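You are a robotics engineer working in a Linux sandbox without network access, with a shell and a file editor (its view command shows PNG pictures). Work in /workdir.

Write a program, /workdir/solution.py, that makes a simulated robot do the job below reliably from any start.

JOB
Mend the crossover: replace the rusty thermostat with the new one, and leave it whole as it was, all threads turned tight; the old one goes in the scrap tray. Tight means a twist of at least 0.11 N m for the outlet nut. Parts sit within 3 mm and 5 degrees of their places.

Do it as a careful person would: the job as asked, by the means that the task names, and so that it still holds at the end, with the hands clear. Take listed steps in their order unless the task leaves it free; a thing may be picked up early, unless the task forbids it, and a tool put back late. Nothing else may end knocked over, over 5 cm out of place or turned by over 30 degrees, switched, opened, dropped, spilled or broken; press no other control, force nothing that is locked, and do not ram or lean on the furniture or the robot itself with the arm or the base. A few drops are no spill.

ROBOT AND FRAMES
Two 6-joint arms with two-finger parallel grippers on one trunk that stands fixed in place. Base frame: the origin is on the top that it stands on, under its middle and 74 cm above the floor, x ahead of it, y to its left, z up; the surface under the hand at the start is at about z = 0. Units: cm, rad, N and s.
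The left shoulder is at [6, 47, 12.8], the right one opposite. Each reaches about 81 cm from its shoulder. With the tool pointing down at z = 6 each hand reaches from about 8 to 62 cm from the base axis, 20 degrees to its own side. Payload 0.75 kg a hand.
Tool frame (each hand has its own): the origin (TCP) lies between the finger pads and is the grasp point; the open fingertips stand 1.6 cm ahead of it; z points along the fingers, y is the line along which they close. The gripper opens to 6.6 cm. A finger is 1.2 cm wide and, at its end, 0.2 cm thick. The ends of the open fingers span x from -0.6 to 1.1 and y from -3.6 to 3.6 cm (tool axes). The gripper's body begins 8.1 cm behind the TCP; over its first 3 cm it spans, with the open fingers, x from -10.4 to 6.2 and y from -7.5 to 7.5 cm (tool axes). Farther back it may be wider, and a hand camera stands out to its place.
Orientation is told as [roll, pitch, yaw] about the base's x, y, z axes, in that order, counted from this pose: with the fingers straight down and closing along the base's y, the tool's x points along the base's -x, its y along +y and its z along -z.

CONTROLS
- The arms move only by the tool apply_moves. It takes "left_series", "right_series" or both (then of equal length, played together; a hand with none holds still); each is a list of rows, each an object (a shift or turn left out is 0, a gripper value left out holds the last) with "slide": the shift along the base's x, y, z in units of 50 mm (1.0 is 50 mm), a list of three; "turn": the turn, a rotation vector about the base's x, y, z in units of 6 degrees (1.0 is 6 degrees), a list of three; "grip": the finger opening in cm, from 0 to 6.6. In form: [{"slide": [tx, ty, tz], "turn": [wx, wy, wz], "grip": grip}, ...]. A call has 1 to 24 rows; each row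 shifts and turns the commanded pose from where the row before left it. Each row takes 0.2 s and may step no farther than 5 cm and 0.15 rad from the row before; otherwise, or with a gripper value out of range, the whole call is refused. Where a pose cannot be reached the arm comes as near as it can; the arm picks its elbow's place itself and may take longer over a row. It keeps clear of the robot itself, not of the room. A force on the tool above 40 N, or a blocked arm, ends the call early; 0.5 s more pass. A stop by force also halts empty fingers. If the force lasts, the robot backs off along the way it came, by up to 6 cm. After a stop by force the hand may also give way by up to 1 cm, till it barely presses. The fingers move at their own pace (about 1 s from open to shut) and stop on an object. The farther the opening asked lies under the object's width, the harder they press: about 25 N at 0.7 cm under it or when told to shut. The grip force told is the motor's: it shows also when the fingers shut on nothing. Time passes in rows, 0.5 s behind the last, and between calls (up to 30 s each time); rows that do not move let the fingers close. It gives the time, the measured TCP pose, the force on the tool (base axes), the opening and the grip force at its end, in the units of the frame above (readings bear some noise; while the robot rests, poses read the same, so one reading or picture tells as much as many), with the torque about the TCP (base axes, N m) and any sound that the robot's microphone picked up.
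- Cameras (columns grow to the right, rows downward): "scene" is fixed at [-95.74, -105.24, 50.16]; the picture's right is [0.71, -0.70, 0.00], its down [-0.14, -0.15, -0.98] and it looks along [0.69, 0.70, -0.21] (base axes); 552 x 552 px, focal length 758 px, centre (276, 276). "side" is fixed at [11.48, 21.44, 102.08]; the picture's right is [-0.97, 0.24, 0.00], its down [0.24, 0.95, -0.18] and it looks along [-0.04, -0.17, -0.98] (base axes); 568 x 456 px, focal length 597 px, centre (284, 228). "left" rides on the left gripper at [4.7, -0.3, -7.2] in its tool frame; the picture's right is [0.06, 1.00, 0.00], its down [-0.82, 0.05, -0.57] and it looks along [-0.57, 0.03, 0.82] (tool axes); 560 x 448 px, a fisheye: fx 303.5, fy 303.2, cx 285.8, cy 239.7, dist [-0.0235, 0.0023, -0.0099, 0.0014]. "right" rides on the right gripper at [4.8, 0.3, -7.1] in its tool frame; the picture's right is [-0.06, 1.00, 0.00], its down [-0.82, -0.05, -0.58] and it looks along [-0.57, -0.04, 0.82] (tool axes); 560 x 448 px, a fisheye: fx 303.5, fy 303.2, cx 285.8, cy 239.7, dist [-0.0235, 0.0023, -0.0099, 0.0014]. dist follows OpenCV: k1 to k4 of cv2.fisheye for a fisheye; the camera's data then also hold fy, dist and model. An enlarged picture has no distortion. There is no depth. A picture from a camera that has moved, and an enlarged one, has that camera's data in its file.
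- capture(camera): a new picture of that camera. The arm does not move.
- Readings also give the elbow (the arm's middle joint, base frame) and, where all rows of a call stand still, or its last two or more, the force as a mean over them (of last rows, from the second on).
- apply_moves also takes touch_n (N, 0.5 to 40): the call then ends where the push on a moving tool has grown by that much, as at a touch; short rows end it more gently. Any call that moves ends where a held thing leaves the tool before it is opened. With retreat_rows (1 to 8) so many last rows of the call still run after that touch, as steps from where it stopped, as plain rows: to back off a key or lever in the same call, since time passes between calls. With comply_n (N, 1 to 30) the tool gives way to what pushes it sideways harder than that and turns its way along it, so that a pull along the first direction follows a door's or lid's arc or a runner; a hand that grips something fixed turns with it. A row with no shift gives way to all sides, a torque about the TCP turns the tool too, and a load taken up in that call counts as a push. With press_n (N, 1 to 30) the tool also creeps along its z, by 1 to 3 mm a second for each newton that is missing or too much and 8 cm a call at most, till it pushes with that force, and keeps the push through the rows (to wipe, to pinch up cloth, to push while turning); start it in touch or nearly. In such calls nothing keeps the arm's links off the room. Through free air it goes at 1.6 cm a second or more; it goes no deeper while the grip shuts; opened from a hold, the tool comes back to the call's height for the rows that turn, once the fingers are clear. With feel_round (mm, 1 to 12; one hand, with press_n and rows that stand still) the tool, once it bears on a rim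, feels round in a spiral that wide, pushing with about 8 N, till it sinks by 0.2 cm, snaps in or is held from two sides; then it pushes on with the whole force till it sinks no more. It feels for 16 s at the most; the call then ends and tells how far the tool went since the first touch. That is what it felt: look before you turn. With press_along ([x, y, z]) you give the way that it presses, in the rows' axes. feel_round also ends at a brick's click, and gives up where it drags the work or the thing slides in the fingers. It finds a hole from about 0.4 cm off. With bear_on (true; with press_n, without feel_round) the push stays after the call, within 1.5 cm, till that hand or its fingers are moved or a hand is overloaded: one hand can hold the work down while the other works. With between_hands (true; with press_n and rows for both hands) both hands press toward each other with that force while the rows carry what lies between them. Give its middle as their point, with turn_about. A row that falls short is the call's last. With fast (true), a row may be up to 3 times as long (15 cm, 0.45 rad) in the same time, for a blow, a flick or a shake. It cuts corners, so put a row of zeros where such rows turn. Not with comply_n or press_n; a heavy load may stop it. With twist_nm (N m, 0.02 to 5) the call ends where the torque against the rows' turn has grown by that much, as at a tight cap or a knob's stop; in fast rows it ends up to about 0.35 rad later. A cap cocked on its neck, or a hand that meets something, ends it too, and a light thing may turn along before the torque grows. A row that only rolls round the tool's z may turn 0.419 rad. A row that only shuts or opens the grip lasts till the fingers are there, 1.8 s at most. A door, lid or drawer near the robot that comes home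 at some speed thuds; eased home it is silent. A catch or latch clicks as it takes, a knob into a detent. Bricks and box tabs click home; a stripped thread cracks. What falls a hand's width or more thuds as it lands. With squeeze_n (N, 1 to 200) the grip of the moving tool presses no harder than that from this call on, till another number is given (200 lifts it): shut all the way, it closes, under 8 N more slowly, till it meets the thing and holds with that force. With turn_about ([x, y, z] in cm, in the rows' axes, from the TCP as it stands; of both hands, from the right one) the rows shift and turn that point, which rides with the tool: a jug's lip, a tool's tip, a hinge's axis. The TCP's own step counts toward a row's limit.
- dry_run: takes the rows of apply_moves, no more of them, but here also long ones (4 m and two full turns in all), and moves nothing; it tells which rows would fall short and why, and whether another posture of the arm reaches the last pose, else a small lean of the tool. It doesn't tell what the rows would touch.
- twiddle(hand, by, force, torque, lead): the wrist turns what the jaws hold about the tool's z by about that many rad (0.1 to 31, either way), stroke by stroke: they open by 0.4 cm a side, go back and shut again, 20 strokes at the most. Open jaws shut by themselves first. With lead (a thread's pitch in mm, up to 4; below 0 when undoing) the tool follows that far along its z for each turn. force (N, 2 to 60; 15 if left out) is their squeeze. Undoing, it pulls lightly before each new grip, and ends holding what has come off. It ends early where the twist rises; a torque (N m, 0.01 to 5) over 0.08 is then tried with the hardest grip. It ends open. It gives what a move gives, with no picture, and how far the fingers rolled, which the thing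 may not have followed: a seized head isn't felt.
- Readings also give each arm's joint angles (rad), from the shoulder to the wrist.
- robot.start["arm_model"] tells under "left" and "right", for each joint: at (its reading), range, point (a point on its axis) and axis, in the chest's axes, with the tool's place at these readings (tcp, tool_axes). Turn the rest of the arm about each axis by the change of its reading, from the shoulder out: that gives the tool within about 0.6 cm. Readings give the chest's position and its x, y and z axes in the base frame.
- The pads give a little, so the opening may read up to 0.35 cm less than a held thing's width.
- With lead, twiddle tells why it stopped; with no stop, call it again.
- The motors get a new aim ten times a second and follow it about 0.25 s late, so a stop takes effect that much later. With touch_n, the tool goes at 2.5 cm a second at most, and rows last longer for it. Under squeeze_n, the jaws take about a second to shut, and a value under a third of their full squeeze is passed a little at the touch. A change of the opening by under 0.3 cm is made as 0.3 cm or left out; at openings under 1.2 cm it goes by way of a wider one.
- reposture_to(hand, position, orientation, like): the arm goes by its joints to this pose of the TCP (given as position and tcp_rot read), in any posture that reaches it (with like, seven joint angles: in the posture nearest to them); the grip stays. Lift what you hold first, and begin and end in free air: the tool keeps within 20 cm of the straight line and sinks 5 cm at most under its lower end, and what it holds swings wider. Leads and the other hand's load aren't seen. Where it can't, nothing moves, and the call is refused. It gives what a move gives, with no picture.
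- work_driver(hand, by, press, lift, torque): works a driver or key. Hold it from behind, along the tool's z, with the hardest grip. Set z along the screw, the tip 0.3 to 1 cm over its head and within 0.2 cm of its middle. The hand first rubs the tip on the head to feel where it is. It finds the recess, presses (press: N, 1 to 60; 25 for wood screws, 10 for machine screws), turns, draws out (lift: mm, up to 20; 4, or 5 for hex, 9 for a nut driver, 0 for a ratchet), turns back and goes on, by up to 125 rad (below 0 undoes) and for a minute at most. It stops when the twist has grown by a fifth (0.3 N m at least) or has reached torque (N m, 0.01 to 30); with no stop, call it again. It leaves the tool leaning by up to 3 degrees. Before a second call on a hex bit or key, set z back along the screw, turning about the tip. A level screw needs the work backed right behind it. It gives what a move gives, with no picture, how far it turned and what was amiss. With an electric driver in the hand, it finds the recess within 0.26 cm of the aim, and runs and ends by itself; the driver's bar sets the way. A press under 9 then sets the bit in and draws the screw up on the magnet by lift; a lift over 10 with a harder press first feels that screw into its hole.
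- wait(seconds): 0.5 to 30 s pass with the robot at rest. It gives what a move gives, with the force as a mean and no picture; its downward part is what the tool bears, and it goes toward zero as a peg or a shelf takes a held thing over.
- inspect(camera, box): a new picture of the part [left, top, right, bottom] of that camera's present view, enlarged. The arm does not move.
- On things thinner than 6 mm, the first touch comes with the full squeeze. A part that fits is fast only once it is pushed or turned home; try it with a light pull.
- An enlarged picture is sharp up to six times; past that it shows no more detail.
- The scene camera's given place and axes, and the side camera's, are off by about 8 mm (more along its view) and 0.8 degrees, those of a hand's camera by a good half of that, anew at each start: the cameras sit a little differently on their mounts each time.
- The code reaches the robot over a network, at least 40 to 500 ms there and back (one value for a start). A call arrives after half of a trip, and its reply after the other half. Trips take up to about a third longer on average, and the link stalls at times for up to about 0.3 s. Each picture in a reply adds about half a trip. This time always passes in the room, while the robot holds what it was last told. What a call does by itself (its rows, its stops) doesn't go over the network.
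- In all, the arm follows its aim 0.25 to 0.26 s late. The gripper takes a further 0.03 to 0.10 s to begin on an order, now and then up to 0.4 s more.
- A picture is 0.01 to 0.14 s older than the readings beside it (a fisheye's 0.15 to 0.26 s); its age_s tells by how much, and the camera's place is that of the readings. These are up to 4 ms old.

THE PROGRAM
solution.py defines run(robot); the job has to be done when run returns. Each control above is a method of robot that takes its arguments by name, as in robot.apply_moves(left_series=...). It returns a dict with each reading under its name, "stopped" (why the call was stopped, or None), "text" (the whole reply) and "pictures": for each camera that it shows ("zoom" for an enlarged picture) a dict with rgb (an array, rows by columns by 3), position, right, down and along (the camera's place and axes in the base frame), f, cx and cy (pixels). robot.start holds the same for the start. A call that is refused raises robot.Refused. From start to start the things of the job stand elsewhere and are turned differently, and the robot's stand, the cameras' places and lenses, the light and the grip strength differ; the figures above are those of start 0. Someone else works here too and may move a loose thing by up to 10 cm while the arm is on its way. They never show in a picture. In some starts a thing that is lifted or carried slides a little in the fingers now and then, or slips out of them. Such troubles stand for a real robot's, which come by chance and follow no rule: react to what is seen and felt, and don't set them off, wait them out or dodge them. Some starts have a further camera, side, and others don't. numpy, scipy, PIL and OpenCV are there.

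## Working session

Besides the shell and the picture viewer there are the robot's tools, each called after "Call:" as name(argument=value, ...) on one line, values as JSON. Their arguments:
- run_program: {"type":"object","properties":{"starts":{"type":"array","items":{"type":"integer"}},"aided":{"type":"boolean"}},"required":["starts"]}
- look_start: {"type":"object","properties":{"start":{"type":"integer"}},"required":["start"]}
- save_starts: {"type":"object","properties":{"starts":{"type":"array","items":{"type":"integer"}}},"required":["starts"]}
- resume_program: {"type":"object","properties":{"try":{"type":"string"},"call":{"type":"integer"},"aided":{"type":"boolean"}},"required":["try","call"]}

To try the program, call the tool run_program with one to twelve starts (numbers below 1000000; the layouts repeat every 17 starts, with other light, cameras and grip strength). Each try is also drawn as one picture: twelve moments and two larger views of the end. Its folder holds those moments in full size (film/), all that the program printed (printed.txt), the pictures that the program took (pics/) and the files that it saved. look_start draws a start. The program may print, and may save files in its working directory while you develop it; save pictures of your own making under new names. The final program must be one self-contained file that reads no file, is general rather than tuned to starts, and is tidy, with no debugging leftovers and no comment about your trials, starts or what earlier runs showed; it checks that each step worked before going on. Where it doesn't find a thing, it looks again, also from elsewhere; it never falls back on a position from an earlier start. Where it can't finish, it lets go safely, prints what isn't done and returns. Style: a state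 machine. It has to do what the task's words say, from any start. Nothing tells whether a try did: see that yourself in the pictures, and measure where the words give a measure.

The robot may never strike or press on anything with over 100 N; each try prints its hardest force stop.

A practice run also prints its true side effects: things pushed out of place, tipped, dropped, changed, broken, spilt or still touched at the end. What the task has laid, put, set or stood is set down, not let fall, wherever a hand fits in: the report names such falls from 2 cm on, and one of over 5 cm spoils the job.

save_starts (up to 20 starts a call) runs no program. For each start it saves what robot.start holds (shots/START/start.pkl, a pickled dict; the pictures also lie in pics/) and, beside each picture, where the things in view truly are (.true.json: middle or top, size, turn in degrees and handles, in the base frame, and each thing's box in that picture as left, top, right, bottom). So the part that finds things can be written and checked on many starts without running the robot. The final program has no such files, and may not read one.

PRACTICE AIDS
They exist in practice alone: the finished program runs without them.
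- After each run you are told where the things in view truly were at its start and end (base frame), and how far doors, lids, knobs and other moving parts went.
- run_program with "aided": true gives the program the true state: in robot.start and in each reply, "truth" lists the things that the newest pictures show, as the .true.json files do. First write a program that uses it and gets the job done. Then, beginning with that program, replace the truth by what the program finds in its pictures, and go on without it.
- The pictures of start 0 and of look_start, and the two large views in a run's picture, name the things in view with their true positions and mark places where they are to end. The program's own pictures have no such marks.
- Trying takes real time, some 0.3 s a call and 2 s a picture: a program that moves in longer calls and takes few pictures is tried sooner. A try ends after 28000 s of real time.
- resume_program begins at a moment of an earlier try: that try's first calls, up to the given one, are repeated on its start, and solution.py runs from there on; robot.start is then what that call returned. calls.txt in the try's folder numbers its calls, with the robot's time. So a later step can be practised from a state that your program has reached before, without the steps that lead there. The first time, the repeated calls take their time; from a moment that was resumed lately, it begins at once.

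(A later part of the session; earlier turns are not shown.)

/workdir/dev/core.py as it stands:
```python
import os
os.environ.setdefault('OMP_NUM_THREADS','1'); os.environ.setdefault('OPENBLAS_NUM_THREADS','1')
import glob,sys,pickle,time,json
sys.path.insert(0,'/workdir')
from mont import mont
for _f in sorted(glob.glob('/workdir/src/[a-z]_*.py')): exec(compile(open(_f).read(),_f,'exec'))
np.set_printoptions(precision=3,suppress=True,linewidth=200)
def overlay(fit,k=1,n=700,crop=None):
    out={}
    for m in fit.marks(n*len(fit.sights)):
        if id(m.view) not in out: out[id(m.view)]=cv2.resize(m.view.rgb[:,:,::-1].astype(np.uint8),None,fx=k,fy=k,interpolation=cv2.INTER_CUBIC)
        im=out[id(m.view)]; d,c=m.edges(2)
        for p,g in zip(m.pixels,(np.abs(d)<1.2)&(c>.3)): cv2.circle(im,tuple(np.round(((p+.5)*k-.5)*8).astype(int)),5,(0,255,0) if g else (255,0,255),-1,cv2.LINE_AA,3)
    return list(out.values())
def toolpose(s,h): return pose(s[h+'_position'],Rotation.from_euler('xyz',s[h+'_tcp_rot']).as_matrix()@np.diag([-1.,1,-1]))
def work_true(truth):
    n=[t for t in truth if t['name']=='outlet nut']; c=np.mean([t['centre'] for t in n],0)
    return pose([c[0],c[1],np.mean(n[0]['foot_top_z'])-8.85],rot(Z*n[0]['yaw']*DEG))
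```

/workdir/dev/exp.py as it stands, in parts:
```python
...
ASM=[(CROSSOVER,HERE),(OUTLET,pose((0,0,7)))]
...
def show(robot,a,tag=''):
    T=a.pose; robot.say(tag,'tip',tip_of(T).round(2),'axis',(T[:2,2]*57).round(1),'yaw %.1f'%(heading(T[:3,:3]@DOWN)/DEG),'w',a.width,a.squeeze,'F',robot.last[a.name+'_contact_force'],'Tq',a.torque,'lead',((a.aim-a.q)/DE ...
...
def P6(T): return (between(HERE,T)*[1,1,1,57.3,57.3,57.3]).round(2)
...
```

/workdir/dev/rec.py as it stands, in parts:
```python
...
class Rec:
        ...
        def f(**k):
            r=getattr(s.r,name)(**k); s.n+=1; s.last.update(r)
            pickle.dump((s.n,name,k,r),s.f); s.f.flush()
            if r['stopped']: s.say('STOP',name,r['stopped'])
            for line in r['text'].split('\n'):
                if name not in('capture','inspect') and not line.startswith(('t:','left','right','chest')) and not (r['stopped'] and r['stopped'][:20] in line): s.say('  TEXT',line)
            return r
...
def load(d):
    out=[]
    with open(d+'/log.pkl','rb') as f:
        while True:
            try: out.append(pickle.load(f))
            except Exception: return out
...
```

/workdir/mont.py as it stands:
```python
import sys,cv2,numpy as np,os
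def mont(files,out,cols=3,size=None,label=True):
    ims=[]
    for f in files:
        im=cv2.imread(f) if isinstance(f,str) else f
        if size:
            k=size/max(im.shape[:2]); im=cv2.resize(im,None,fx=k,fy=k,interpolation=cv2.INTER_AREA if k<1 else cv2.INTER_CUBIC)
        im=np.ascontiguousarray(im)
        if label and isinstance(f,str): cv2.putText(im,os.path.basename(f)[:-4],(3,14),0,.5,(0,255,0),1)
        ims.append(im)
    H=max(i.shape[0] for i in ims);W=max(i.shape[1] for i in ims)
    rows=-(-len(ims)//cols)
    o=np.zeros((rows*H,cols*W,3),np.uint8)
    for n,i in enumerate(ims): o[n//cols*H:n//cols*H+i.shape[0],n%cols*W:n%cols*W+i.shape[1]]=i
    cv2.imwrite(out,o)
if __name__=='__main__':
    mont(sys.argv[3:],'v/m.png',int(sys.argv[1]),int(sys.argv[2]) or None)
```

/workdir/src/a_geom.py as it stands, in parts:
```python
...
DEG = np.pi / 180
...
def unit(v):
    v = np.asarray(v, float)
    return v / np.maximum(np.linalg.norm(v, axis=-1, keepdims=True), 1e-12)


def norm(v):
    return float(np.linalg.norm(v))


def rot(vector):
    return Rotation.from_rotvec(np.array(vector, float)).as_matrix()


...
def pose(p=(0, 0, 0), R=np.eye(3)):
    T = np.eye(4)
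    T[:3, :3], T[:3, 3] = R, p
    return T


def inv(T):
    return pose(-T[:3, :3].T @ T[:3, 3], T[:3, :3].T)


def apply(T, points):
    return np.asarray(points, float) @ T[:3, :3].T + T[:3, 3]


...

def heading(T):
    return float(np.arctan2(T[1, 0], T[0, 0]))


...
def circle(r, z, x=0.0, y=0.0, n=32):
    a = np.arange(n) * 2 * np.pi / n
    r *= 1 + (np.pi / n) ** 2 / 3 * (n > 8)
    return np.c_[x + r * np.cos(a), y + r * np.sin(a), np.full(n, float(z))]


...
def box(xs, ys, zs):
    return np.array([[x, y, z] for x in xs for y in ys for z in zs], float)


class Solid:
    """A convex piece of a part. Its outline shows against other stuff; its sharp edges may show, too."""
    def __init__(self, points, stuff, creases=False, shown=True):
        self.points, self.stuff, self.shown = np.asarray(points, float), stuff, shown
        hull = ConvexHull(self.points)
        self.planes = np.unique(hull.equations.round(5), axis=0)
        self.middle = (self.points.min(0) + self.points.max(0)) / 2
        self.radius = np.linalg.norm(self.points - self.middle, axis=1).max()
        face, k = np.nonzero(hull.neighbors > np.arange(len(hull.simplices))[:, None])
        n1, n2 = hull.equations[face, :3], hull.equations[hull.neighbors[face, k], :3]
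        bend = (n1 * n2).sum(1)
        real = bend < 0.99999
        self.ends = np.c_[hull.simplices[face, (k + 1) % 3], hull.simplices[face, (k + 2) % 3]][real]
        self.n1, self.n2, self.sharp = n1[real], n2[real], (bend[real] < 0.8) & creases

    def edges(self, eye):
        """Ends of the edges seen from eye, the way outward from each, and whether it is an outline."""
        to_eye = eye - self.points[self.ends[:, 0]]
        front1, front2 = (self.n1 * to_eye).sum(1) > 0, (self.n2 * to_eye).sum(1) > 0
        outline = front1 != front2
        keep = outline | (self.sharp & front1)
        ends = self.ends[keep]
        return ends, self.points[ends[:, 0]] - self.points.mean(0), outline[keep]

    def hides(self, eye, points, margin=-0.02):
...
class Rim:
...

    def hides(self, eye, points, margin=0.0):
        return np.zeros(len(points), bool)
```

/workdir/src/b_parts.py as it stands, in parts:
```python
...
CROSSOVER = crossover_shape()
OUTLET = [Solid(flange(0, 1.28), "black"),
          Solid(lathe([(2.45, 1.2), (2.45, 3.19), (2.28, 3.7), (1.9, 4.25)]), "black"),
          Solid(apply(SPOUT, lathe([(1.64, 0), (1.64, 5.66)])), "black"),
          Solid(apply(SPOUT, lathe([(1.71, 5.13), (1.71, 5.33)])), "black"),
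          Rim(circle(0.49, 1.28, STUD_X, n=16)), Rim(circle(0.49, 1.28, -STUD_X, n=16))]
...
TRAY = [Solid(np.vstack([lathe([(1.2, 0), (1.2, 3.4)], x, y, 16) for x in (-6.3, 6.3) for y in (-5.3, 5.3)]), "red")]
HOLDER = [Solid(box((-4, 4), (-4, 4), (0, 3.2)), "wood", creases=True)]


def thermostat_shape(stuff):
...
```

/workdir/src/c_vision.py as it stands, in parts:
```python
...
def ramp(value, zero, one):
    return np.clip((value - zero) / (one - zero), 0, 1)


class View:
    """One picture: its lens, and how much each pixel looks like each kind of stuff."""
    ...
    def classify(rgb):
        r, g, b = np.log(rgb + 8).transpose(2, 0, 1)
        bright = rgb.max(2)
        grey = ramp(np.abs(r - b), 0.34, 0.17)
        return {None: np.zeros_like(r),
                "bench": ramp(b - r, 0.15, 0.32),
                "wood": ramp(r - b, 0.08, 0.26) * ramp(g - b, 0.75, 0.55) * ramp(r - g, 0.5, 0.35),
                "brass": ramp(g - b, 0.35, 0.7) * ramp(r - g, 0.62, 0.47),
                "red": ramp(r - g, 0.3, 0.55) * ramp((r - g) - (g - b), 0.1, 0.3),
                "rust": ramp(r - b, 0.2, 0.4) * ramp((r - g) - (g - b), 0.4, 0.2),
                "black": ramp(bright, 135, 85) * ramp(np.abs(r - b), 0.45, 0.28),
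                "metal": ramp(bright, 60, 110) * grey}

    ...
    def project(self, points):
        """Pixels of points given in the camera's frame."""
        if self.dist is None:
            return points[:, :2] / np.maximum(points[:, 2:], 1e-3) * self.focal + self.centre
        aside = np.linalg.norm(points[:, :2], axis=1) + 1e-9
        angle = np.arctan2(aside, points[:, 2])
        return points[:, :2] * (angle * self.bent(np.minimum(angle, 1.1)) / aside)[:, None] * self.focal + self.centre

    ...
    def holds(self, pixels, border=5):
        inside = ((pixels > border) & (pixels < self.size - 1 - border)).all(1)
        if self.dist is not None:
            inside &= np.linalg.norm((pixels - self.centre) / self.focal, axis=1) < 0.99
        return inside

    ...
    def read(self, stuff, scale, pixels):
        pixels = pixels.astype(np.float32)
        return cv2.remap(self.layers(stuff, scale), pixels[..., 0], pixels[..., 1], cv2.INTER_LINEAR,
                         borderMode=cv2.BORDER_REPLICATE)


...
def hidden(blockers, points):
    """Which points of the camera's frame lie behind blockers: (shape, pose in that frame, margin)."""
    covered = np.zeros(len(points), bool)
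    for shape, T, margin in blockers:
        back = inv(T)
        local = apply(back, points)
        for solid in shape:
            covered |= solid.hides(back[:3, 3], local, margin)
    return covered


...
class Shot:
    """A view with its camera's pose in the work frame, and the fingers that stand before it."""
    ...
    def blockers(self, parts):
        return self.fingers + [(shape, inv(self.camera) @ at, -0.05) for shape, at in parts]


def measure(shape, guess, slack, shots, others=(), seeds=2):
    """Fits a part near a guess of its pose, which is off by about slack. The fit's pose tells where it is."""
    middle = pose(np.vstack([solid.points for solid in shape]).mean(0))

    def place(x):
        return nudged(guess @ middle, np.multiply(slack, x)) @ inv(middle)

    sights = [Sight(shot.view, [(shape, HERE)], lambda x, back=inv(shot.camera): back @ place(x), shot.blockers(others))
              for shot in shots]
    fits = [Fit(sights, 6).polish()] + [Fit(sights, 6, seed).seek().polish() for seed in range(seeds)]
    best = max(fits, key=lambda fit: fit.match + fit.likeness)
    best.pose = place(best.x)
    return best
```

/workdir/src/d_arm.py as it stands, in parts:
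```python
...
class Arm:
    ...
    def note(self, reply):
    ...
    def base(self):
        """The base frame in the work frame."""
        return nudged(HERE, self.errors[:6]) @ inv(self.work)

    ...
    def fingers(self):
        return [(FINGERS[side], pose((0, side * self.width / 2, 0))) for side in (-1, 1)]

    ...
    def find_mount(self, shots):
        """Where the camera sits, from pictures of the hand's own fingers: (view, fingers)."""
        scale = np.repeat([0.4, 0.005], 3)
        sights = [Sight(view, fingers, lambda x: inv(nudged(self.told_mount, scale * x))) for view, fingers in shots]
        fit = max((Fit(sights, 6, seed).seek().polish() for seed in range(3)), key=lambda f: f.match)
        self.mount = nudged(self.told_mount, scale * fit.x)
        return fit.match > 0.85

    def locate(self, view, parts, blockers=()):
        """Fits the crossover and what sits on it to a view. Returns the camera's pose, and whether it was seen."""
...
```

Call:
run_program(starts=[0,1,2,5,6,7,9,12,13,14,16,33], aided=true)

```text
start 0: the program ran to its end; ended at 37 s after 14 calls; force stops 0; side effects: none; picture: runs/024_start0/film.png
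truly, at the start (base frame, cm): new thermostat middle [5.1, -14.9, 2.4], turned 15.0 degrees; water outlet middle [20.5, -2.5, 11.3], turned -92.0 degrees; outlet nut middle [20.1, 3.1, 8.8], turned -92.0 degrees; outlet nut middle [19.7, -8.1, 8.8], turned -92.0 degrees; scrap top [17.5, 26.6, 0.4], turned -92.0 degrees; thermostat leaflet middle [47.2, -6.9, 13.2], turned -102.0 degrees; scrap tray middle [17.5, 26.6, 1.7], turned -92.0 degrees; thermostat holder middle [14.4, -29.3, 1.6], turned -92.0 degrees
truly, at the end (base frame, cm): new thermostat middle [5.1, -14.9, 2.4], turned 15.0 degrees; water outlet middle [20.5, -2.5, 11.3], turned -92.0 degrees; outlet nut middle [20.1, 3.1, 8.8], turned -92.0 degrees; outlet nut middle [19.7, -8.1, 8.8], turned -92.0 degrees; scrap top [17.5, 26.6, 0.4], turned -92.0 degrees; scrap tray middle [17.5, 26.6, 1.7], turned -92.0 degrees; thermostat holder middle [14.4, -29.3, 1.6], turned -92.0 degrees; thermostat leaflet middle [47.2, -6.9, 13.2], turned -102.0 degrees

start 1: the program ran to its end; ended at 34 s after 14 calls; force stops 0; side effects: none; picture: runs/024_start1/film.png
truly, at the start (base frame, cm): new thermostat middle [25.1, -34.3, 1.6], turned 67.0 degrees; water outlet middle [15.8, -4.6, 10.6], turned -92.0 degrees; outlet nut middle [15.4, 1.0, 8.1], turned -92.0 degrees; outlet nut middle [15.1, -10.2, 8.1], turned -92.0 degrees; scrap top [12.6, 24.5, -0.4], turned -92.0 degrees; thermostat leaflet middle [36.1, -4.0, 12.5], turned -91.0 degrees; thermostat holder middle [10.0, -31.4, 0.8], turned -92.0 degrees; scrap tray middle [12.6, 24.5, 0.9], turned -92.0 degrees
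truly, at the end (base frame, cm): new thermostat middle [25.1, -34.3, 1.6], turned 67.0 degrees; water outlet middle [15.8, -4.6, 10.6], turned -92.0 degrees; outlet nut middle [15.4, 1.0, 8.1], turned -92.0 degrees; outlet nut middle [15.1, -10.2, 8.1], turned -92.0 degrees; scrap top [12.6, 24.5, -0.4], turned -92.0 degrees; scrap tray middle [12.6, 24.5, 0.9], turned -92.0 degrees; thermostat leaflet middle [36.1, -4.0, 12.5], turned -91.0 degrees; thermostat holder middle [10.0, -31.4, 0.8], turned -92.0 degrees

start 2: the program ran to its end; ended at 36 s after 14 calls; force stops 0; side effects: none; picture: runs/024_start2/film.png
truly, at the start (base frame, cm): new thermostat middle [18.8, -18.9, 2.4], turned 95.0 degrees; water outlet middle [20.2, -0.5, 11.3], turned -88.0 degrees; outlet nut middle [19.4, 5.0, 8.8], turned -88.0 degrees; outlet nut middle [19.9, -6.2, 8.8], turned -88.0 degrees; scrap top [15.1, 28.3, 0.4], turned -88.0 degrees; thermostat leaflet middle [47.6, -6.6, 13.2], turned -75.0 degrees; thermostat holder middle [16.2, -27.7, 1.6], turned -88.0 degrees; scrap tray middle [15.1, 28.3, 1.7], turned -88.0 degrees
truly, at the end (base frame, cm): new thermostat middle [18.8, -18.9, 2.4], turned 95.0 degrees; water outlet middle [20.2, -0.5, 11.3], turned -88.0 degrees; outlet nut middle [19.4, 5.0, 8.8], turned -88.0 degrees; outlet nut middle [19.9, -6.2, 8.8], turned -88.0 degrees; scrap top [15.1, 28.3, 0.4], turned -88.0 degrees; thermostat holder middle [16.2, -27.7, 1.6], turned -88.0 degrees; scrap tray middle [15.1, 28.3, 1.7], turned -88.0 degrees; thermostat leaflet middle [47.6, -6.6, 13.2], turned -75.0 degrees

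start 5: the program ran to its end; ended at 34 s after 14 calls; force stops 0; side effects: none; picture: runs/024_start5/film.png
truly, at the start (base frame, cm): new thermostat middle [13.9, -21.6, 1.5], turned -154.0 degrees; water outlet middle [20.7, -4.7, 10.4], turned -97.0 degrees; outlet nut middle [20.8, 0.9, 7.9], turned -97.0 degrees; outlet nut middle [19.4, -10.2, 7.9], turned -97.0 degrees; scrap top [20.2, 24.6, -0.5], turned -97.0 degrees; thermostat leaflet middle [40.3, -17.1, 12.3], turned -107.0 degrees; thermostat holder middle [12.3, -30.9, 0.7], turned -97.0 degrees; scrap tray middle [20.2, 24.6, 0.8], turned -97.0 degrees
truly, at the end (base frame, cm): new thermostat middle [13.9, -21.6, 1.5], turned -154.0 degrees; water outlet middle [20.7, -4.7, 10.4], turned -97.0 degrees; outlet nut middle [20.8, 0.9, 7.9], turned -97.0 degrees; outlet nut middle [19.4, -10.2, 7.9], turned -97.0 degrees; scrap top [20.2, 24.6, -0.5], turned -97.0 degrees; thermostat leaflet middle [40.3, -17.1, 12.3], turned -107.0 degrees; scrap tray middle [20.2, 24.6, 0.8], turned -97.0 degrees; thermostat holder middle [12.3, -30.9, 0.7], turned -97.0 degrees

start 6: the program ran to its end; ended at 36 s after 14 calls; force stops 0; side effects: none; picture: runs/024_start6/film.png
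truly, at the start (base frame, cm): new thermostat middle [20.0, 23.8, 1.7], turned -155.0 degrees; water outlet middle [12.7, 4.5, 10.6], turned 85.0 degrees; outlet nut middle [12.8, -1.2, 8.1], turned 85.0 degrees; outlet nut middle [13.7, 10.0, 8.1], turned 85.0 degrees; scrap top [14.3, -24.8, -0.3], turned 85.0 degrees; thermostat holder middle [20.0, 30.9, 0.9], turned 85.0 degrees; scrap tray middle [14.3, -24.8, 1.0], turned 85.0 degrees
truly, at the end (base frame, cm): new thermostat middle [20.0, 23.8, 1.7], turned -155.0 degrees; water outlet middle [12.7, 4.5, 10.6], turned 85.0 degrees; outlet nut middle [12.8, -1.2, 8.1], turned 85.0 degrees; outlet nut middle [13.7, 10.0, 8.1], turned 85.0 degrees; scrap top [14.3, -24.8, -0.3], turned 85.0 degrees; thermostat holder middle [20.0, 30.9, 0.9], turned 85.0 degrees; scrap tray middle [14.3, -24.8, 1.0], turned 85.0 degrees

start 7: the program ran to its end; ended at 35 s after 14 calls; force stops 0; side effects: none; picture: runs/024_start7/film.png
truly, at the start (base frame, cm): new thermostat middle [27.7, -18.8, 1.6], turned 71.0 degrees; water outlet middle [17.9, -5.3, 10.7], turned -95.0 degrees; outlet nut middle [17.8, 0.3, 8.2], turned -95.0 degrees; outlet nut middle [16.9, -10.8, 8.2], turned -95.0 degrees; scrap top [16.3, 24.0, -0.3], turned -95.0 degrees; thermostat leaflet middle [45.0, -9.4, 12.6], turned -104.0 degrees; scrap tray middle [16.3, 24.0, 1.0], turned -95.0 degrees; thermostat holder middle [10.7, -31.8, 0.9], turned -95.0 degrees
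truly, at the end (base frame, cm): new thermostat middle [27.7, -18.8, 1.6], turned 71.0 degrees; water outlet middle [17.9, -5.3, 10.7], turned -95.0 degrees; outlet nut middle [17.8, 0.3, 8.2], turned -95.0 degrees; outlet nut middle [16.9, -10.8, 8.2], turned -95.0 degrees; scrap top [16.3, 24.0, -0.3], turned -95.0 degrees; scrap tray middle [16.3, 24.0, 1.0], turned -95.0 degrees; thermostat holder middle [10.7, -31.8, 0.9], turned -95.0 degrees; thermostat leaflet middle [45.0, -9.4, 12.6], turned -104.0 degrees

start 9: the program ran to its end; ended at 37 s after 14 calls; force stops 0; side effects: none; picture: runs/024_start9/film.png
truly, at the start (base frame, cm): new thermostat middle [20.8, 36.2, 2.2], turned -159.0 degrees; water outlet middle [8.7, 3.1, 11.2], turned 98.0 degrees; outlet nut middle [10.1, -2.3, 8.7], turned 98.0 degrees; outlet nut middle [8.5, 8.7, 8.7], turned 98.0 degrees; scrap top [16.7, -25.1, 0.2], turned 98.0 degrees; thermostat holder middle [10.1, 30.6, 1.4], turned 98.0 degrees; scrap tray middle [16.7, -25.1, 1.5], turned 98.0 degrees
truly, at the end (base frame, cm): new thermostat middle [20.8, 36.2, 2.2], turned -159.0 degrees; water outlet middle [8.7, 3.1, 11.2], turned 98.0 degrees; outlet nut middle [10.1, -2.3, 8.7], turned 98.0 degrees; outlet nut middle [8.5, 8.7, 8.7], turned 98.0 degrees; scrap top [16.7, -25.1, 0.2], turned 98.0 degrees; scrap tray middle [16.7, -25.1, 1.5], turned 98.0 degrees; thermostat holder middle [10.1, 30.6, 1.4], turned 98.0 degrees

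start 12: the program ran to its end; ended at 35 s after 14 calls; force stops 0; side effects: none; picture: runs/024_start12/film.png
truly, at the start (base frame, cm): new thermostat middle [25.1, -28.7, 2.2], turned 50.0 degrees; water outlet middle [20.1, -3.9, 11.2], turned -94.0 degrees; outlet nut middle [19.9, 1.8, 8.7], turned -94.0 degrees; outlet nut middle [19.1, -9.4, 8.7], turned -94.0 degrees; scrap top [18.1, 25.4, 0.2], turned -94.0 degrees; thermostat leaflet middle [46.2, 1.4, 13.1], turned -75.0 degrees; thermostat holder middle [13.1, -30.4, 1.4], turned -94.0 degrees; scrap tray middle [18.1, 25.4, 1.5], turned -94.0 degrees
truly, at the end (base frame, cm): new thermostat middle [25.1, -28.7, 2.2], turned 50.0 degrees; water outlet middle [20.1, -3.9, 11.2], turned -94.0 degrees; outlet nut middle [19.9, 1.8, 8.7], turned -94.0 degrees; outlet nut middle [19.1, -9.4, 8.7], turned -94.0 degrees; scrap top [18.1, 25.4, 0.2], turned -94.0 degrees; scrap tray middle [18.1, 25.4, 1.5], turned -94.0 degrees; thermostat holder middle [13.1, -30.4, 1.4], turned -94.0 degrees; thermostat leaflet middle [46.2, 1.4, 13.1], turned -75.0 degrees

start 13: the program ran to its end; ended at 39 s after 14 calls; force stops 0; side effects: none; picture: runs/024_start13/film.png
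truly, at the start (base frame, cm): new thermostat middle [3.5, -11.5, 2.3], turned -92.0 degrees; water outlet middle [17.1, -2.7, 11.3], turned -84.0 degrees; outlet nut middle [15.9, 2.8, 8.8], turned -84.0 degrees; outlet nut middle [17.1, -8.3, 8.8], turned -84.0 degrees; scrap top [10.1, 25.7, 0.3], turned -84.0 degrees; thermostat leaflet middle [44.3, -9.5, 13.2], turned -96.0 degrees; thermostat holder middle [14.7, -30.1, 1.5], turned -84.0 degrees; scrap tray middle [10.1, 25.7, 1.6], turned -84.0 degrees
truly, at the end (base frame, cm): new thermostat middle [3.5, -11.5, 2.3], turned -92.0 degrees; water outlet middle [17.1, -2.7, 11.3], turned -84.0 degrees; outlet nut middle [15.9, 2.8, 8.8], turned -84.0 degrees; outlet nut middle [17.1, -8.3, 8.8], turned -84.0 degrees; scrap top [10.1, 25.7, 0.3], turned -84.0 degrees; thermostat holder middle [14.7, -30.1, 1.5], turned -84.0 degrees; scrap tray middle [10.1, 25.7, 1.6], turned -84.0 degrees; thermostat leaflet middle [44.3, -9.5, 13.2], turned -96.0 degrees

start 14: the program ran to its end; ended at 33 s after 14 calls; force stops 0; side effects: none; picture: runs/024_start14/film.png
truly, at the start (base frame, cm): new thermostat middle [30.1, 19.2, 2.2], turned -130.0 degrees; water outlet middle [16.6, 8.4, 11.1], turned 83.0 degrees; outlet nut middle [16.5, 2.8, 8.7], turned 83.0 degrees; outlet nut middle [17.8, 13.9, 8.7], turned 83.0 degrees; scrap top [17.2, -20.8, 0.2], turned 83.0 degrees; thermostat holder middle [24.7, 34.7, 1.4], turned 83.0 degrees; scrap tray middle [17.2, -20.8, 1.5], turned 83.0 degrees
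truly, at the end (base frame, cm): new thermostat middle [30.1, 19.2, 2.2], turned -130.0 degrees; water outlet middle [16.6, 8.4, 11.1], turned 83.0 degrees; outlet nut middle [16.5, 2.8, 8.7], turned 83.0 degrees; outlet nut middle [17.8, 13.9, 8.7], turned 83.0 degrees; scrap top [17.2, -20.8, 0.2], turned 83.0 degrees; scrap tray middle [17.2, -20.8, 1.5], turned 83.0 degrees; thermostat holder middle [24.7, 34.7, 1.4], turned 83.0 degrees

start 16: the program ran to its end; ended at 32 s after 14 calls; force stops 0; side effects: none; picture: runs/024_start16/film.png
truly, at the start (base frame, cm): new thermostat middle [18.0, 27.7, 1.3], turned -87.0 degrees; water outlet middle [12.5, -0.6, 10.4], turned 99.0 degrees; outlet nut middle [14.0, -6.0, 7.9], turned 99.0 degrees; outlet nut middle [12.2, 5.0, 7.9], turned 99.0 degrees; scrap top [21.1, -28.6, -0.5], turned 99.0 degrees; thermostat holder middle [22.4, 20.5, 0.7], turned 136.0 degrees; scrap tray middle [21.1, -28.6, 0.8], turned 99.0 degrees
truly, at the end (base frame, cm): new thermostat middle [18.0, 27.7, 1.3], turned -87.0 degrees; water outlet middle [12.5, -0.6, 10.4], turned 99.0 degrees; outlet nut middle [14.0, -6.0, 7.9], turned 99.0 degrees; outlet nut middle [12.2, 5.0, 7.9], turned 99.0 degrees; scrap top [21.1, -28.6, -0.5], turned 99.0 degrees; thermostat holder middle [22.4, 20.5, 0.7], turned 136.0 degrees; scrap tray middle [21.1, -28.6, 0.8], turned 99.0 degrees

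start 33: the program ran to its end; ended at 32 s after 14 calls; force stops 0; side effects: none; picture: runs/024_start33/film.png
truly, at the start (base frame, cm): new thermostat middle [18.0, 27.7, 1.5], turned -87.0 degrees; water outlet middle [12.5, -0.6, 10.6], turned 99.0 degrees; outlet nut middle [14.0, -6.0, 8.1], turned 99.0 degrees; outlet nut middle [12.2, 5.0, 8.1], turned 99.0 degrees; scrap top [21.1, -28.6, -0.4], turned 99.0 degrees; thermostat holder middle [22.4, 20.5, 0.8], turned 136.0 degrees; scrap tray middle [21.1, -28.6, 0.9], turned 99.0 degrees
truly, at the end (base frame, cm): new thermostat middle [18.0, 27.7, 1.5], turned -87.0 degrees; water outlet middle [12.5, -0.6, 10.6], turned 99.0 degrees; outlet nut middle [14.0, -6.0, 8.1], turned 99.0 degrees; outlet nut middle [12.2, 5.0, 8.1], turned 99.0 degrees; scrap top [21.1, -28.6, -0.4], turned 99.0 degrees; thermostat holder middle [22.4, 20.5, 0.8], turned 136.0 degrees; scrap tray middle [21.1, -28.6, 0.9], turned 99.0 degrees
```

```bash
cd /workdir && python3 mont.py 4 450 runs/024_start16/pics/*_left.png runs/024_start7/pics/*_right.png runs/024_start9/pics/*_left.png
```

```text
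(no output)
```

View /workdir/v/m.png

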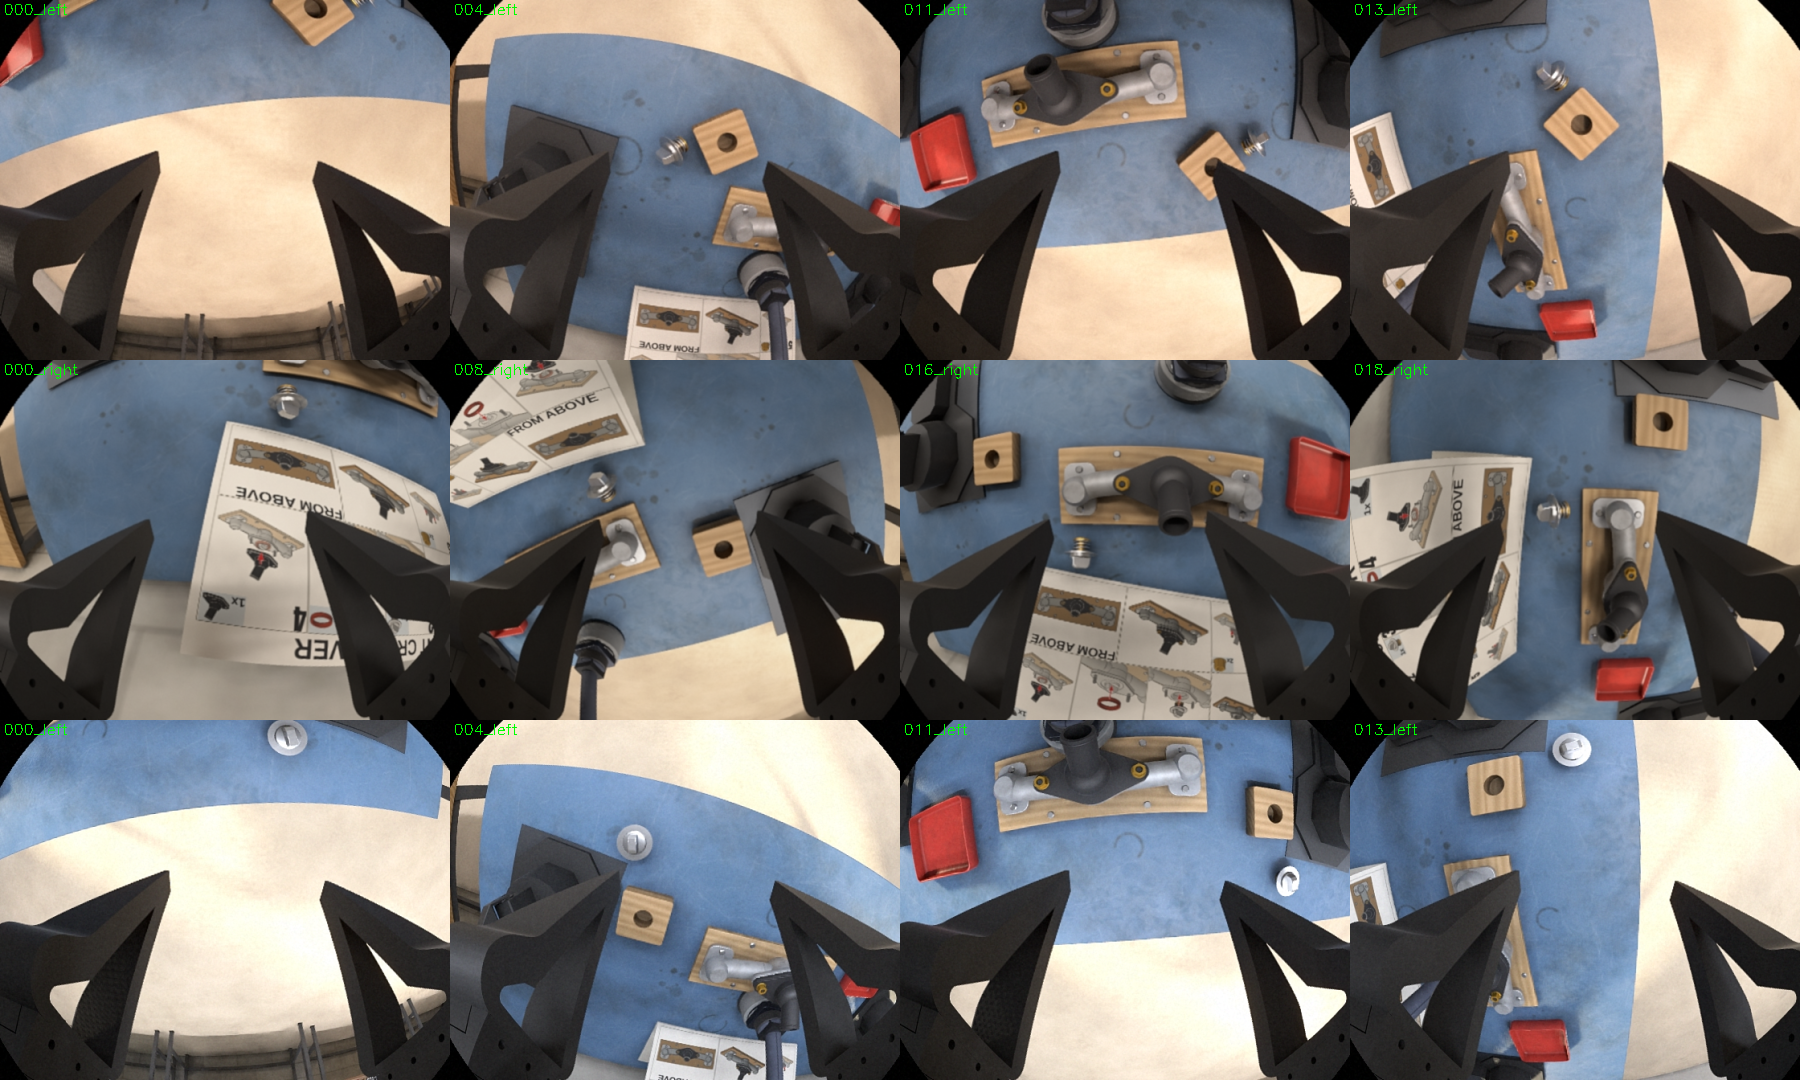

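```bash
cd /workdir && python3 - <<'E'
import re
s=open('src/b_parts.py').read()
s=s.replace('''HOLDER = [Solid(box((-4, 4), (-4, 4), (0, 3.2)), "wood", creases=True)]
''','''HOLDER = [Solid(box((-4, 4), (-4, 4), (0, 3.2)), "wood", creases=True)]
LEAFLET = [Solid(np.vstack([box((-21, 21), (-9.65, 9.65), [0]), box((-21, 21), [3.9], [26.5])]), "paper", creases=True)]
''')
open('src/b_parts.py','w').write(s)
s=open('src/c_vision.py').read()
s=s.replace('''                "metal": ramp(bright, 60, 110) * grey}''','''                "metal": ramp(bright, 60, 110) * grey,
                "paper": ramp(bright, 80, 120) * ramp(b - r, 0.3, 0.15) * ramp(r - b, 0.45, 0.3)}''')
s=s.replace('''        return self.fingers + [(shape, inv(self.camera) @ at, -0.05) for shape, at in parts]
''','''        return self.fingers + [(shape, inv(self.camera) @ at, -0.05) for shape, at in parts]

    def pixels(self, points):
        return self.view.project(apply(inv(self.camera), points))

    def bare(self, parts):
        """A mask of the picture that leaves out the fingers and these parts."""
        view = self.view
        mask = view.holds(np.indices(view.size).T.reshape(-1, 2)).reshape(view.size[::-1]).astype(np.uint8)
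        for shape, T, _ in self.blockers(parts):
            for solid in shape:
                points = apply(T, solid.wires(1.0))
                points = points[unit(points)[:, 2] > 0.2]
                if len(points):
                    cv2.fillConvexPoly(mask, cv2.convexHull(view.project(points).round().astype(np.int32)), 0)
        return cv2.erode(mask, np.ones((5, 5))).astype(np.float32)
''')
s=s.replace("pose(np.vstack([solid.points for solid in shape]).mean(0))","pose(corners(shape).mean(0))")
s+='''

# ---------------------------------------------------------------- searching the bench

class Chart:
    """What some shots show over a square of the bench, leaving out the parts that are known already."""

    def __init__(self, shots, known, middle, half, step):
        self.shots, self.masks, self.step = shots, [shot.bare(known) for shot in shots], step
        ticks = np.arange(-half, half + step / 2, step)
        self.grid = np.stack(np.meshgrid(ticks + middle[0], ticks + middle[1], 0, indexing="ij"), -1)[:, :, 0]
        self.levels = {}

    def level(self, stuff, z):
        """How much the points at height z look like the stuff, and in how many shots they show."""
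        if (stuff, z) not in self.levels:
            total = 0
            for shot, mask in zip(self.shots, self.masks):
                pixels = shot.pixels(self.grid.reshape(-1, 3) + z * Z).reshape(len(self.grid), -1, 2).astype(np.float32)
                total += cv2.remap(np.dstack([mask * shot.view.stuff[stuff], mask]), pixels, None, cv2.INTER_LINEAR)
            self.levels[stuff, z] = total[..., 0] / (total[..., 1] + 0.2), total[..., 1]
        return self.levels[stuff, z]

    def score(self, shape, T):
        """For each point: how well the part, lying there as T tells, has its stuff inside and other stuff around."""
        solids = [solid for solid in shape if solid.shown and solid.stuff]
        inside = [apply(T, solid.middle + 0.88 * (solid.wires(self.step) - solid.middle)) for solid in solids]
        share = np.array([solid.radius for solid in solids])
        probes = [(point, solid.stuff, weight / 12) for solid, points, weight in zip(solids, inside, share / share.sum())
                  for point in scattered(points, 12)]
        inside = np.vstack(inside)
        for way in unit(circle(1, 0, n=16)):
            edge = inside[(inside @ way).argmax()]
            probes.append((edge + way * (0.5 + 0.2 * edge @ way), solids[0].stuff, -1 / 16))
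        total = 0
        for point, stuff, weight in probes:
            level = self.level(stuff, round(point[2] / self.step) * self.step)[0]
            shift = np.c_[np.eye(2), -np.round(point[1::-1] / self.step)]
            total += weight * cv2.warpAffine(level, shift, level.shape, flags=cv2.INTER_NEAREST)
        return total

    def guesses(self, shape, lies, places, each):
        """The likeliest poses of a part that lies in one of these ways: so many places, with so many poses each."""
        scores = np.array([self.score(shape, T) for T in lies])
        best, found = scores.max(0), []
        for _ in range(places):
            i, j = np.unravel_index(best.argmax(), best.shape)
            found.append([pose(self.grid[i, j]) @ lies[k] for k in np.argsort(-scores[:, i, j])[:each]])
            found[-1].append(best[i, j])
            best[np.linalg.norm(self.grid - self.grid[i, j], axis=2) < 8 * self.step] = -1
        return found
'''
open('src/c_vision.py','w').write(s)
s=open('src/a_geom.py').read()
s=s.replace('''    def edges(self, eye):
        """Ends of the edges seen''','''    def wires(self, step):
        """Points along all its edges."""
        if step not in self.wired:
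            lines = [np.linspace(a, b, int(norm(a - b) / step) + 2)[1:-1] for a, b in self.points[self.ends]]
            self.wired[step] = np.vstack([self.points] + lines)
        return self.wired[step]

    def edges(self, eye):
        """Ends of the edges seen''')
s=s.replace('''(bend[real] < 0.8) & creases
''','''(bend[real] < 0.8) & creases
        self.wired = {}
''')
s=s.replace('''    def hides(self, eye, points, margin=0.0):
        return np.zeros(len(points), bool)
''','''
def solids(shape):
    return [piece for piece in shape if isinstance(piece, Solid)]


def corners(shape):
    return np.vstack([solid.points for solid in solids(shape)])


def scattered(points, count):
    """So many of the points, as far from each other as can be."""
    chosen, gap = [], np.linalg.norm(points - points.mean(0), axis=1) + 1e3
    for _ in range(count):
        chosen.append(points[gap.argmax()])
        gap = np.minimum(gap, np.linalg.norm(points - chosen[-1], axis=1))
    return np.array(chosen)
''')
s=s.replace('''def heading(T):''','''def spin(angle):
    return pose(R=rot(Z * angle))


def heading(T):''')
open('src/a_geom.py','w').write(s)
s=open('src/c_vision.py').read()
s=s.replace('''        for solid in shape:
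            covered''','''        for solid in solids(shape):
            covered''').replace('''            for solid in shape:
                points = apply(T, solid.wires''','''            for solid in solids(shape):
                points = apply(T, solid.wires''')
s=s.replace("solids = [solid for solid in shape if solid.shown and solid.stuff]","pieces = [solid for solid in solids(shape) if solid.shown and solid.stuff]").replace("for solid in solids]","for solid in pieces]").replace("zip(solids, inside","zip(pieces, inside").replace("solids[0].stuff","pieces[0].stuff")
open('src/c_vision.py','w').write(s)
E
cat > dev/t11.py <<'E'
import sys; sys.path.insert(0,'/workdir/dev')
from exp import *
def survey(s):
    L=load(f'/workdir/runs/024_start{s}')
    class R: start=L[0][3]
    arms={h:Arm(R,h) for h in('left','right')}; W=work_true(R.start['truth']); V={h:[] for h in arms}; shots=[]
    for n,name,k,r in L[1:]:
        if name=='capture': V[k['camera']].append((last,View(r['pictures'][k['camera']])))
        else: last=r
    out=[]
    for h,a in arms.items():
        t=time.time(); ok=a.find_mount([(v,a.fingers()) for r,v in V[h][1:2]])
        a.note(V[h][1][0]); v=V[h][1][1]; sh=Shot(v,a.pose@a.mount,a.blockers())
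        WH=CROSSOVER+[Solid(x.points+7*Z,x.stuff) for x in solids(OUTLET)]
        g=Chart([sh],[],(20,0),40,1).guesses(WH,[spin(k*10*DEG) for k in range(36)],2,1); T=g[0][0]
        fs=[measure(WH,G,[1.5,1.5,1,.05,.05,.08],[sh]) for G in (T,T@pose((0,2,0))@spin(np.pi))]; f=max(fs,key=lambda f:f.match)
        a.work=pose(f.pose[:3,3]*[1,1,0]-.4*Z)@spin(heading(f.pose))
        oks=[]
        for i in (1,2,0):
            a.note(V[h][i][0]); oks.append(a.locate(V[h][i][1],ASM)[1]); shots.append(Shot(V[h][i][1],a.pose@a.mount,a.blockers()))
        if __name__=='__main__': print(s,h,ok,'%.2f %.2f'%(g[0][1],g[1][1]),[round(x.match,2) for x in fs],oks,P6(inv(W)@a.work)[[0,1,2,5]],P6(a.base@W)[[0,1,2,5]],'%.1fs'%(time.time()-t))
    return arms,shots,W,R.start['truth']
if __name__=='__main__':
  for s in [0,1,2,5,6,7,9,12,13,14,16,33]:
    arms,shots,W,truth=survey(s)
    pickle.dump(([(dict(rgb=x.view.rgb.astype(np.uint8),f=x.view.focal[0],fy=x.view.focal[1],cx=x.view.centre[0]+.5,cy=x.view.centre[1]+.5,dist=x.view.dist,model='fisheye',right=X,down=Y,along=Z,position=X),x.camera,x.fingers) for x in shots],W,truth,[a.base for a in arms.values()]),open(f'/workdir/dev/sv_{s}.pkl','wb'))
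E
python3 dev/t11.py
```

```text
0 left True 0.44 0.36 [0.19, 0.21] [False, False, False] [-36.02 -10.83  -0.4  100.06] [   4.38  -37.36    0.4  -100.06] 2.4s
0 right True 0.55 0.44 [0.81, 0.53] [True, True, True] [ 1.92 -0.01 -0.4   1.67] [ 0.4  -1.17  0.37 -0.64] 1.6s
1 left True 0.51 0.43 [0.88, 0.48] [True, True, False] [-0.74 -1.59  0.4   1.46] [ 0.81 -0.55 -0.31 -0.68] 1.5s
1 right True 0.50 0.45 [0.85, 0.52] [True, True, True] [-1.45 -1.85  0.4  -2.12] [ 0.31 -0.88  0.56  0.72] 1.7s
2 left True 0.41 0.40 [0.52, 0.85] [True, True, True] [-0.58  0.2  -0.4  -1.41] [-0.82 -0.08  0.56  0.73] 1.4s
2 right True 0.44 0.42 [0.34, 0.34] [False, False, False] [12.27 32.75 -0.4  -0.9 ] [-11.75 -32.93   0.4    0.9 ] 2.1s
5 left True 0.47 0.40 [0.17, 0.21] [False, False, False] [-36.5  -17.02   0.5  -72.9 ] [-5.54 39.89 -0.5  72.9 ] 2.1s
5 right True 0.45 0.42 [0.28, 0.32] [False, False, False] [  1.38  21.71   0.5  -24.21] [  7.65 -20.36  -0.5   24.21] 2.5s
6 left True 0.55 0.43 [0.88, 0.5] [True, True, True] [-1.16  1.77  0.3  -2.76] [ 0.5  -0.04  0.63  0.79] 1.4s
6 right True 0.53 0.44 [0.86, 0.56] [True, True, False] [ 1.3  -1.29  0.3  -1.72] [-0.18 -0.73 -0.08 -0.44] 1.3s
7 left True 0.46 0.40 [0.48, 0.81] [True, True, False] [-1.7  -0.87  0.3  -0.81] [ 0.37 -0.97 -0.3  -0.38] 1.3s
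7 right True 0.50 0.44 [0.83, 0.47] [True, True, True] [-0.76 -0.93  0.3   1.12] [ 0.53 -0.11  0.37 -0.76] 1.2s
9 left True 0.53 0.43 [0.85, 0.51] [True, True, True] [ 0.45  1.22 -0.2  -0.6 ] [0.39 0.67 0.38 0.78] 1.3s
9 right True 0.51 0.41 [0.84, 0.52] [True, True, True] [-1.48 -0.36 -0.2   1.48] [-0.13 -0.1  -0.04 -0.31] 1.3s
12 left True 0.43 0.43 [0.26, 0.3] [False, False, False] [-23.91  29.21  -0.2  144.36] [ -36.45    9.8     0.2  -144.36] 1.8s
12 right True 0.50 0.44 [0.81, 0.48] [True, True, True] [-1.02 -1.15 -0.2   0.93] [ 0.82 -0.05  0.51 -0.79] 1.3s
13 left True 0.51 0.43 [0.87, 0.54] [True, True, False] [-0.93 -1.73 -0.3  -1.76] [-0.83 -0.86  1.02  0.88] 1.3s
13 right True 0.50 0.48 [0.83, 0.49] [True, True, True] [ 0.97  0.43 -0.3   2.3 ] [ 0.67 -0.7   0.56 -0.55] 1.3s
14 left True 0.48 0.38 [0.84, 0.52] [True, True, True] [ 0.72 -0.37 -0.2   4.88] [ 0.46  0.18  0.37 -0.29] 1.2s
14 right True 0.45 0.41 [0.84, 0.5] [True, True, False] [ 1.16  1.83 -0.2  -0.36] [0.53 0.01 0.15 0.16] 1.2s
16 left True 0.53 0.39 [0.88, 0.54] [True, True, True] [ 1.54 -0.39  0.5   1.69] [ 0.85  1.36  0.49 -0.26] 1.3s
16 right True 0.53 0.36 [0.9, 0.52] [True, True, True] [ 0.28 -0.04  0.5   0.54] [-0.87 -0.12  0.88 -0.86] 1.3s
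33 left True 0.52 0.42 [0.87, 0.51] [True, True, True] [ 1.64 -0.38  0.4   1.61] [ 0.85  1.37  0.44 -0.06] 1.3s
33 right True 0.55 0.39 [0.92, 0.55] [True, True, True] [ 0.21 -0.02  0.4   0.53] [-0.97  0.36  1.   -0.79] 1.4s
```

```bash
cd /workdir && python3 - <<'E'
s=open('src/c_vision.py').read()
i=s.index("    def score(self, shape, T):"); j=s.index("    def guesses(")
s=s[:i]+'''    def mean(self, stuff, points):
        """For each place on the chart: how much these points, counted from there, look like the stuff."""
        total = 0
        for x, y, z in np.round(points / self.step):
            level = self.level(stuff, z * self.step)[0]
            total += cv2.warpAffine(level, np.array([[1, 0, -y], [0, 1, -x]]), level.shape, flags=cv2.INTER_NEAREST)
        return total / len(points)

    def scores(self, shape, lies):
        """How well the part, lying in each of these ways, has its own stuff inside and the bench around it."""
        probes = {}
        for solid in solids(shape):
            if solid.shown and solid.stuff:
                probes.setdefault(solid.stuff, []).append(solid.middle + 0.85 * (solid.wires(self.step) - solid.middle))
        probes = {stuff: scattered(np.vstack(points), 24) for stuff, points in probes.items()}
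        ways = unit(circle(1, 0, n=16))
        for T in lies:
            inside = np.prod([self.mean(stuff, apply(T, points)) for stuff, points in probes.items()], 0) ** (1 / len(probes))
            points = apply(T, corners(shape))
            edge = points[(points @ ways.T).argmax(0)]
            around = edge + ways * (self.step + 0.04 * np.ptp(edge[:, :2]))
            yield inside * (1 + self.mean("bench", around) - self.mean(shape[0].stuff, around))

'''+s[j:]
s=s.replace("np.array([self.score(shape, T) for T in lies])","np.array(list(self.scores(shape, lies)))")
open('src/c_vision.py','w').write(s)
E
python3 dev/t11.py | cut -c1-70
```

```text
0 left True 0.54 0.37 [0.56, 0.81] [True, True, True] [ 0.42  1.72 -0.
0 right True 0.89 0.38 [0.82, 0.53] [True, True, True] [ 1.92 -0.01 -0
1 left True 0.91 0.51 [0.86, 0.53] [True, True, False] [-0.74 -1.59  0
1 right True 0.96 0.49 [0.52, 0.85] [True, True, True] [-1.45 -1.85  0
2 left True 0.69 0.42 [0.86, 0.58] [True, True, True] [-0.58  0.2  -0.
2 right True 0.72 0.50 [0.86, 0.55] [True, True, False] [-3.83 -2.   -
5 left True 0.72 0.37 [0.56, 0.8] [True, True, False] [ 0.75 -0.73  0.
5 right True 0.74 0.42 [0.49, 0.83] [True, True, True] [-0.8   1.12  0
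6 left True 1.01 0.51 [0.88, 0.47] [True, True, True] [-1.16  1.77  0.
6 right True 0.88 0.52 [0.51, 0.86] [True, True, False] [ 1.3  -1.29  
7 left True 0.77 0.47 [0.82, 0.52] [True, True, False] [-1.7  -0.87  0
7 right True 0.80 0.62 [0.47, 0.83] [True, True, True] [-0.76 -0.93  0
9 left True 1.00 0.44 [0.86, 0.5] [True, True, True] [ 0.45  1.22 -0.2
9 right True 0.96 0.51 [0.82, 0.52] [True, True, True] [-1.48 -0.36 -0
12 left True 0.61 0.41 [0.55, 0.86] [True, True, True] [-1.41  1.79 -0
12 right True 0.79 0.45 [0.81, 0.5] [True, True, True] [-1.03 -1.15 -0
13 left True 0.94 0.44 [0.87, 0.53] [True, True, False] [-0.93 -1.73 -
13 right True 1.04 0.48 [0.83, 0.49] [True, True, True] [ 0.97  0.43 -
14 left True 0.81 0.42 [0.84, 0.52] [True, True, True] [ 0.72 -0.37 -0
14 right True 0.90 0.47 [0.84, 0.52] [True, True, False] [ 1.16  1.83 
16 left True 0.87 0.55 [0.89, 0.52] [True, True, True] [ 1.54 -0.39  0
16 right True 0.88 0.53 [0.91, 0.56] [True, True, True] [ 0.29 -0.04  
33 left True 0.94 0.54 [0.86, 0.52] [True, True, True] [ 1.65 -0.38  0
33 right True 1.05 0.51 [0.91, 0.54] [True, True, True] [ 0.21 -0.02  
```

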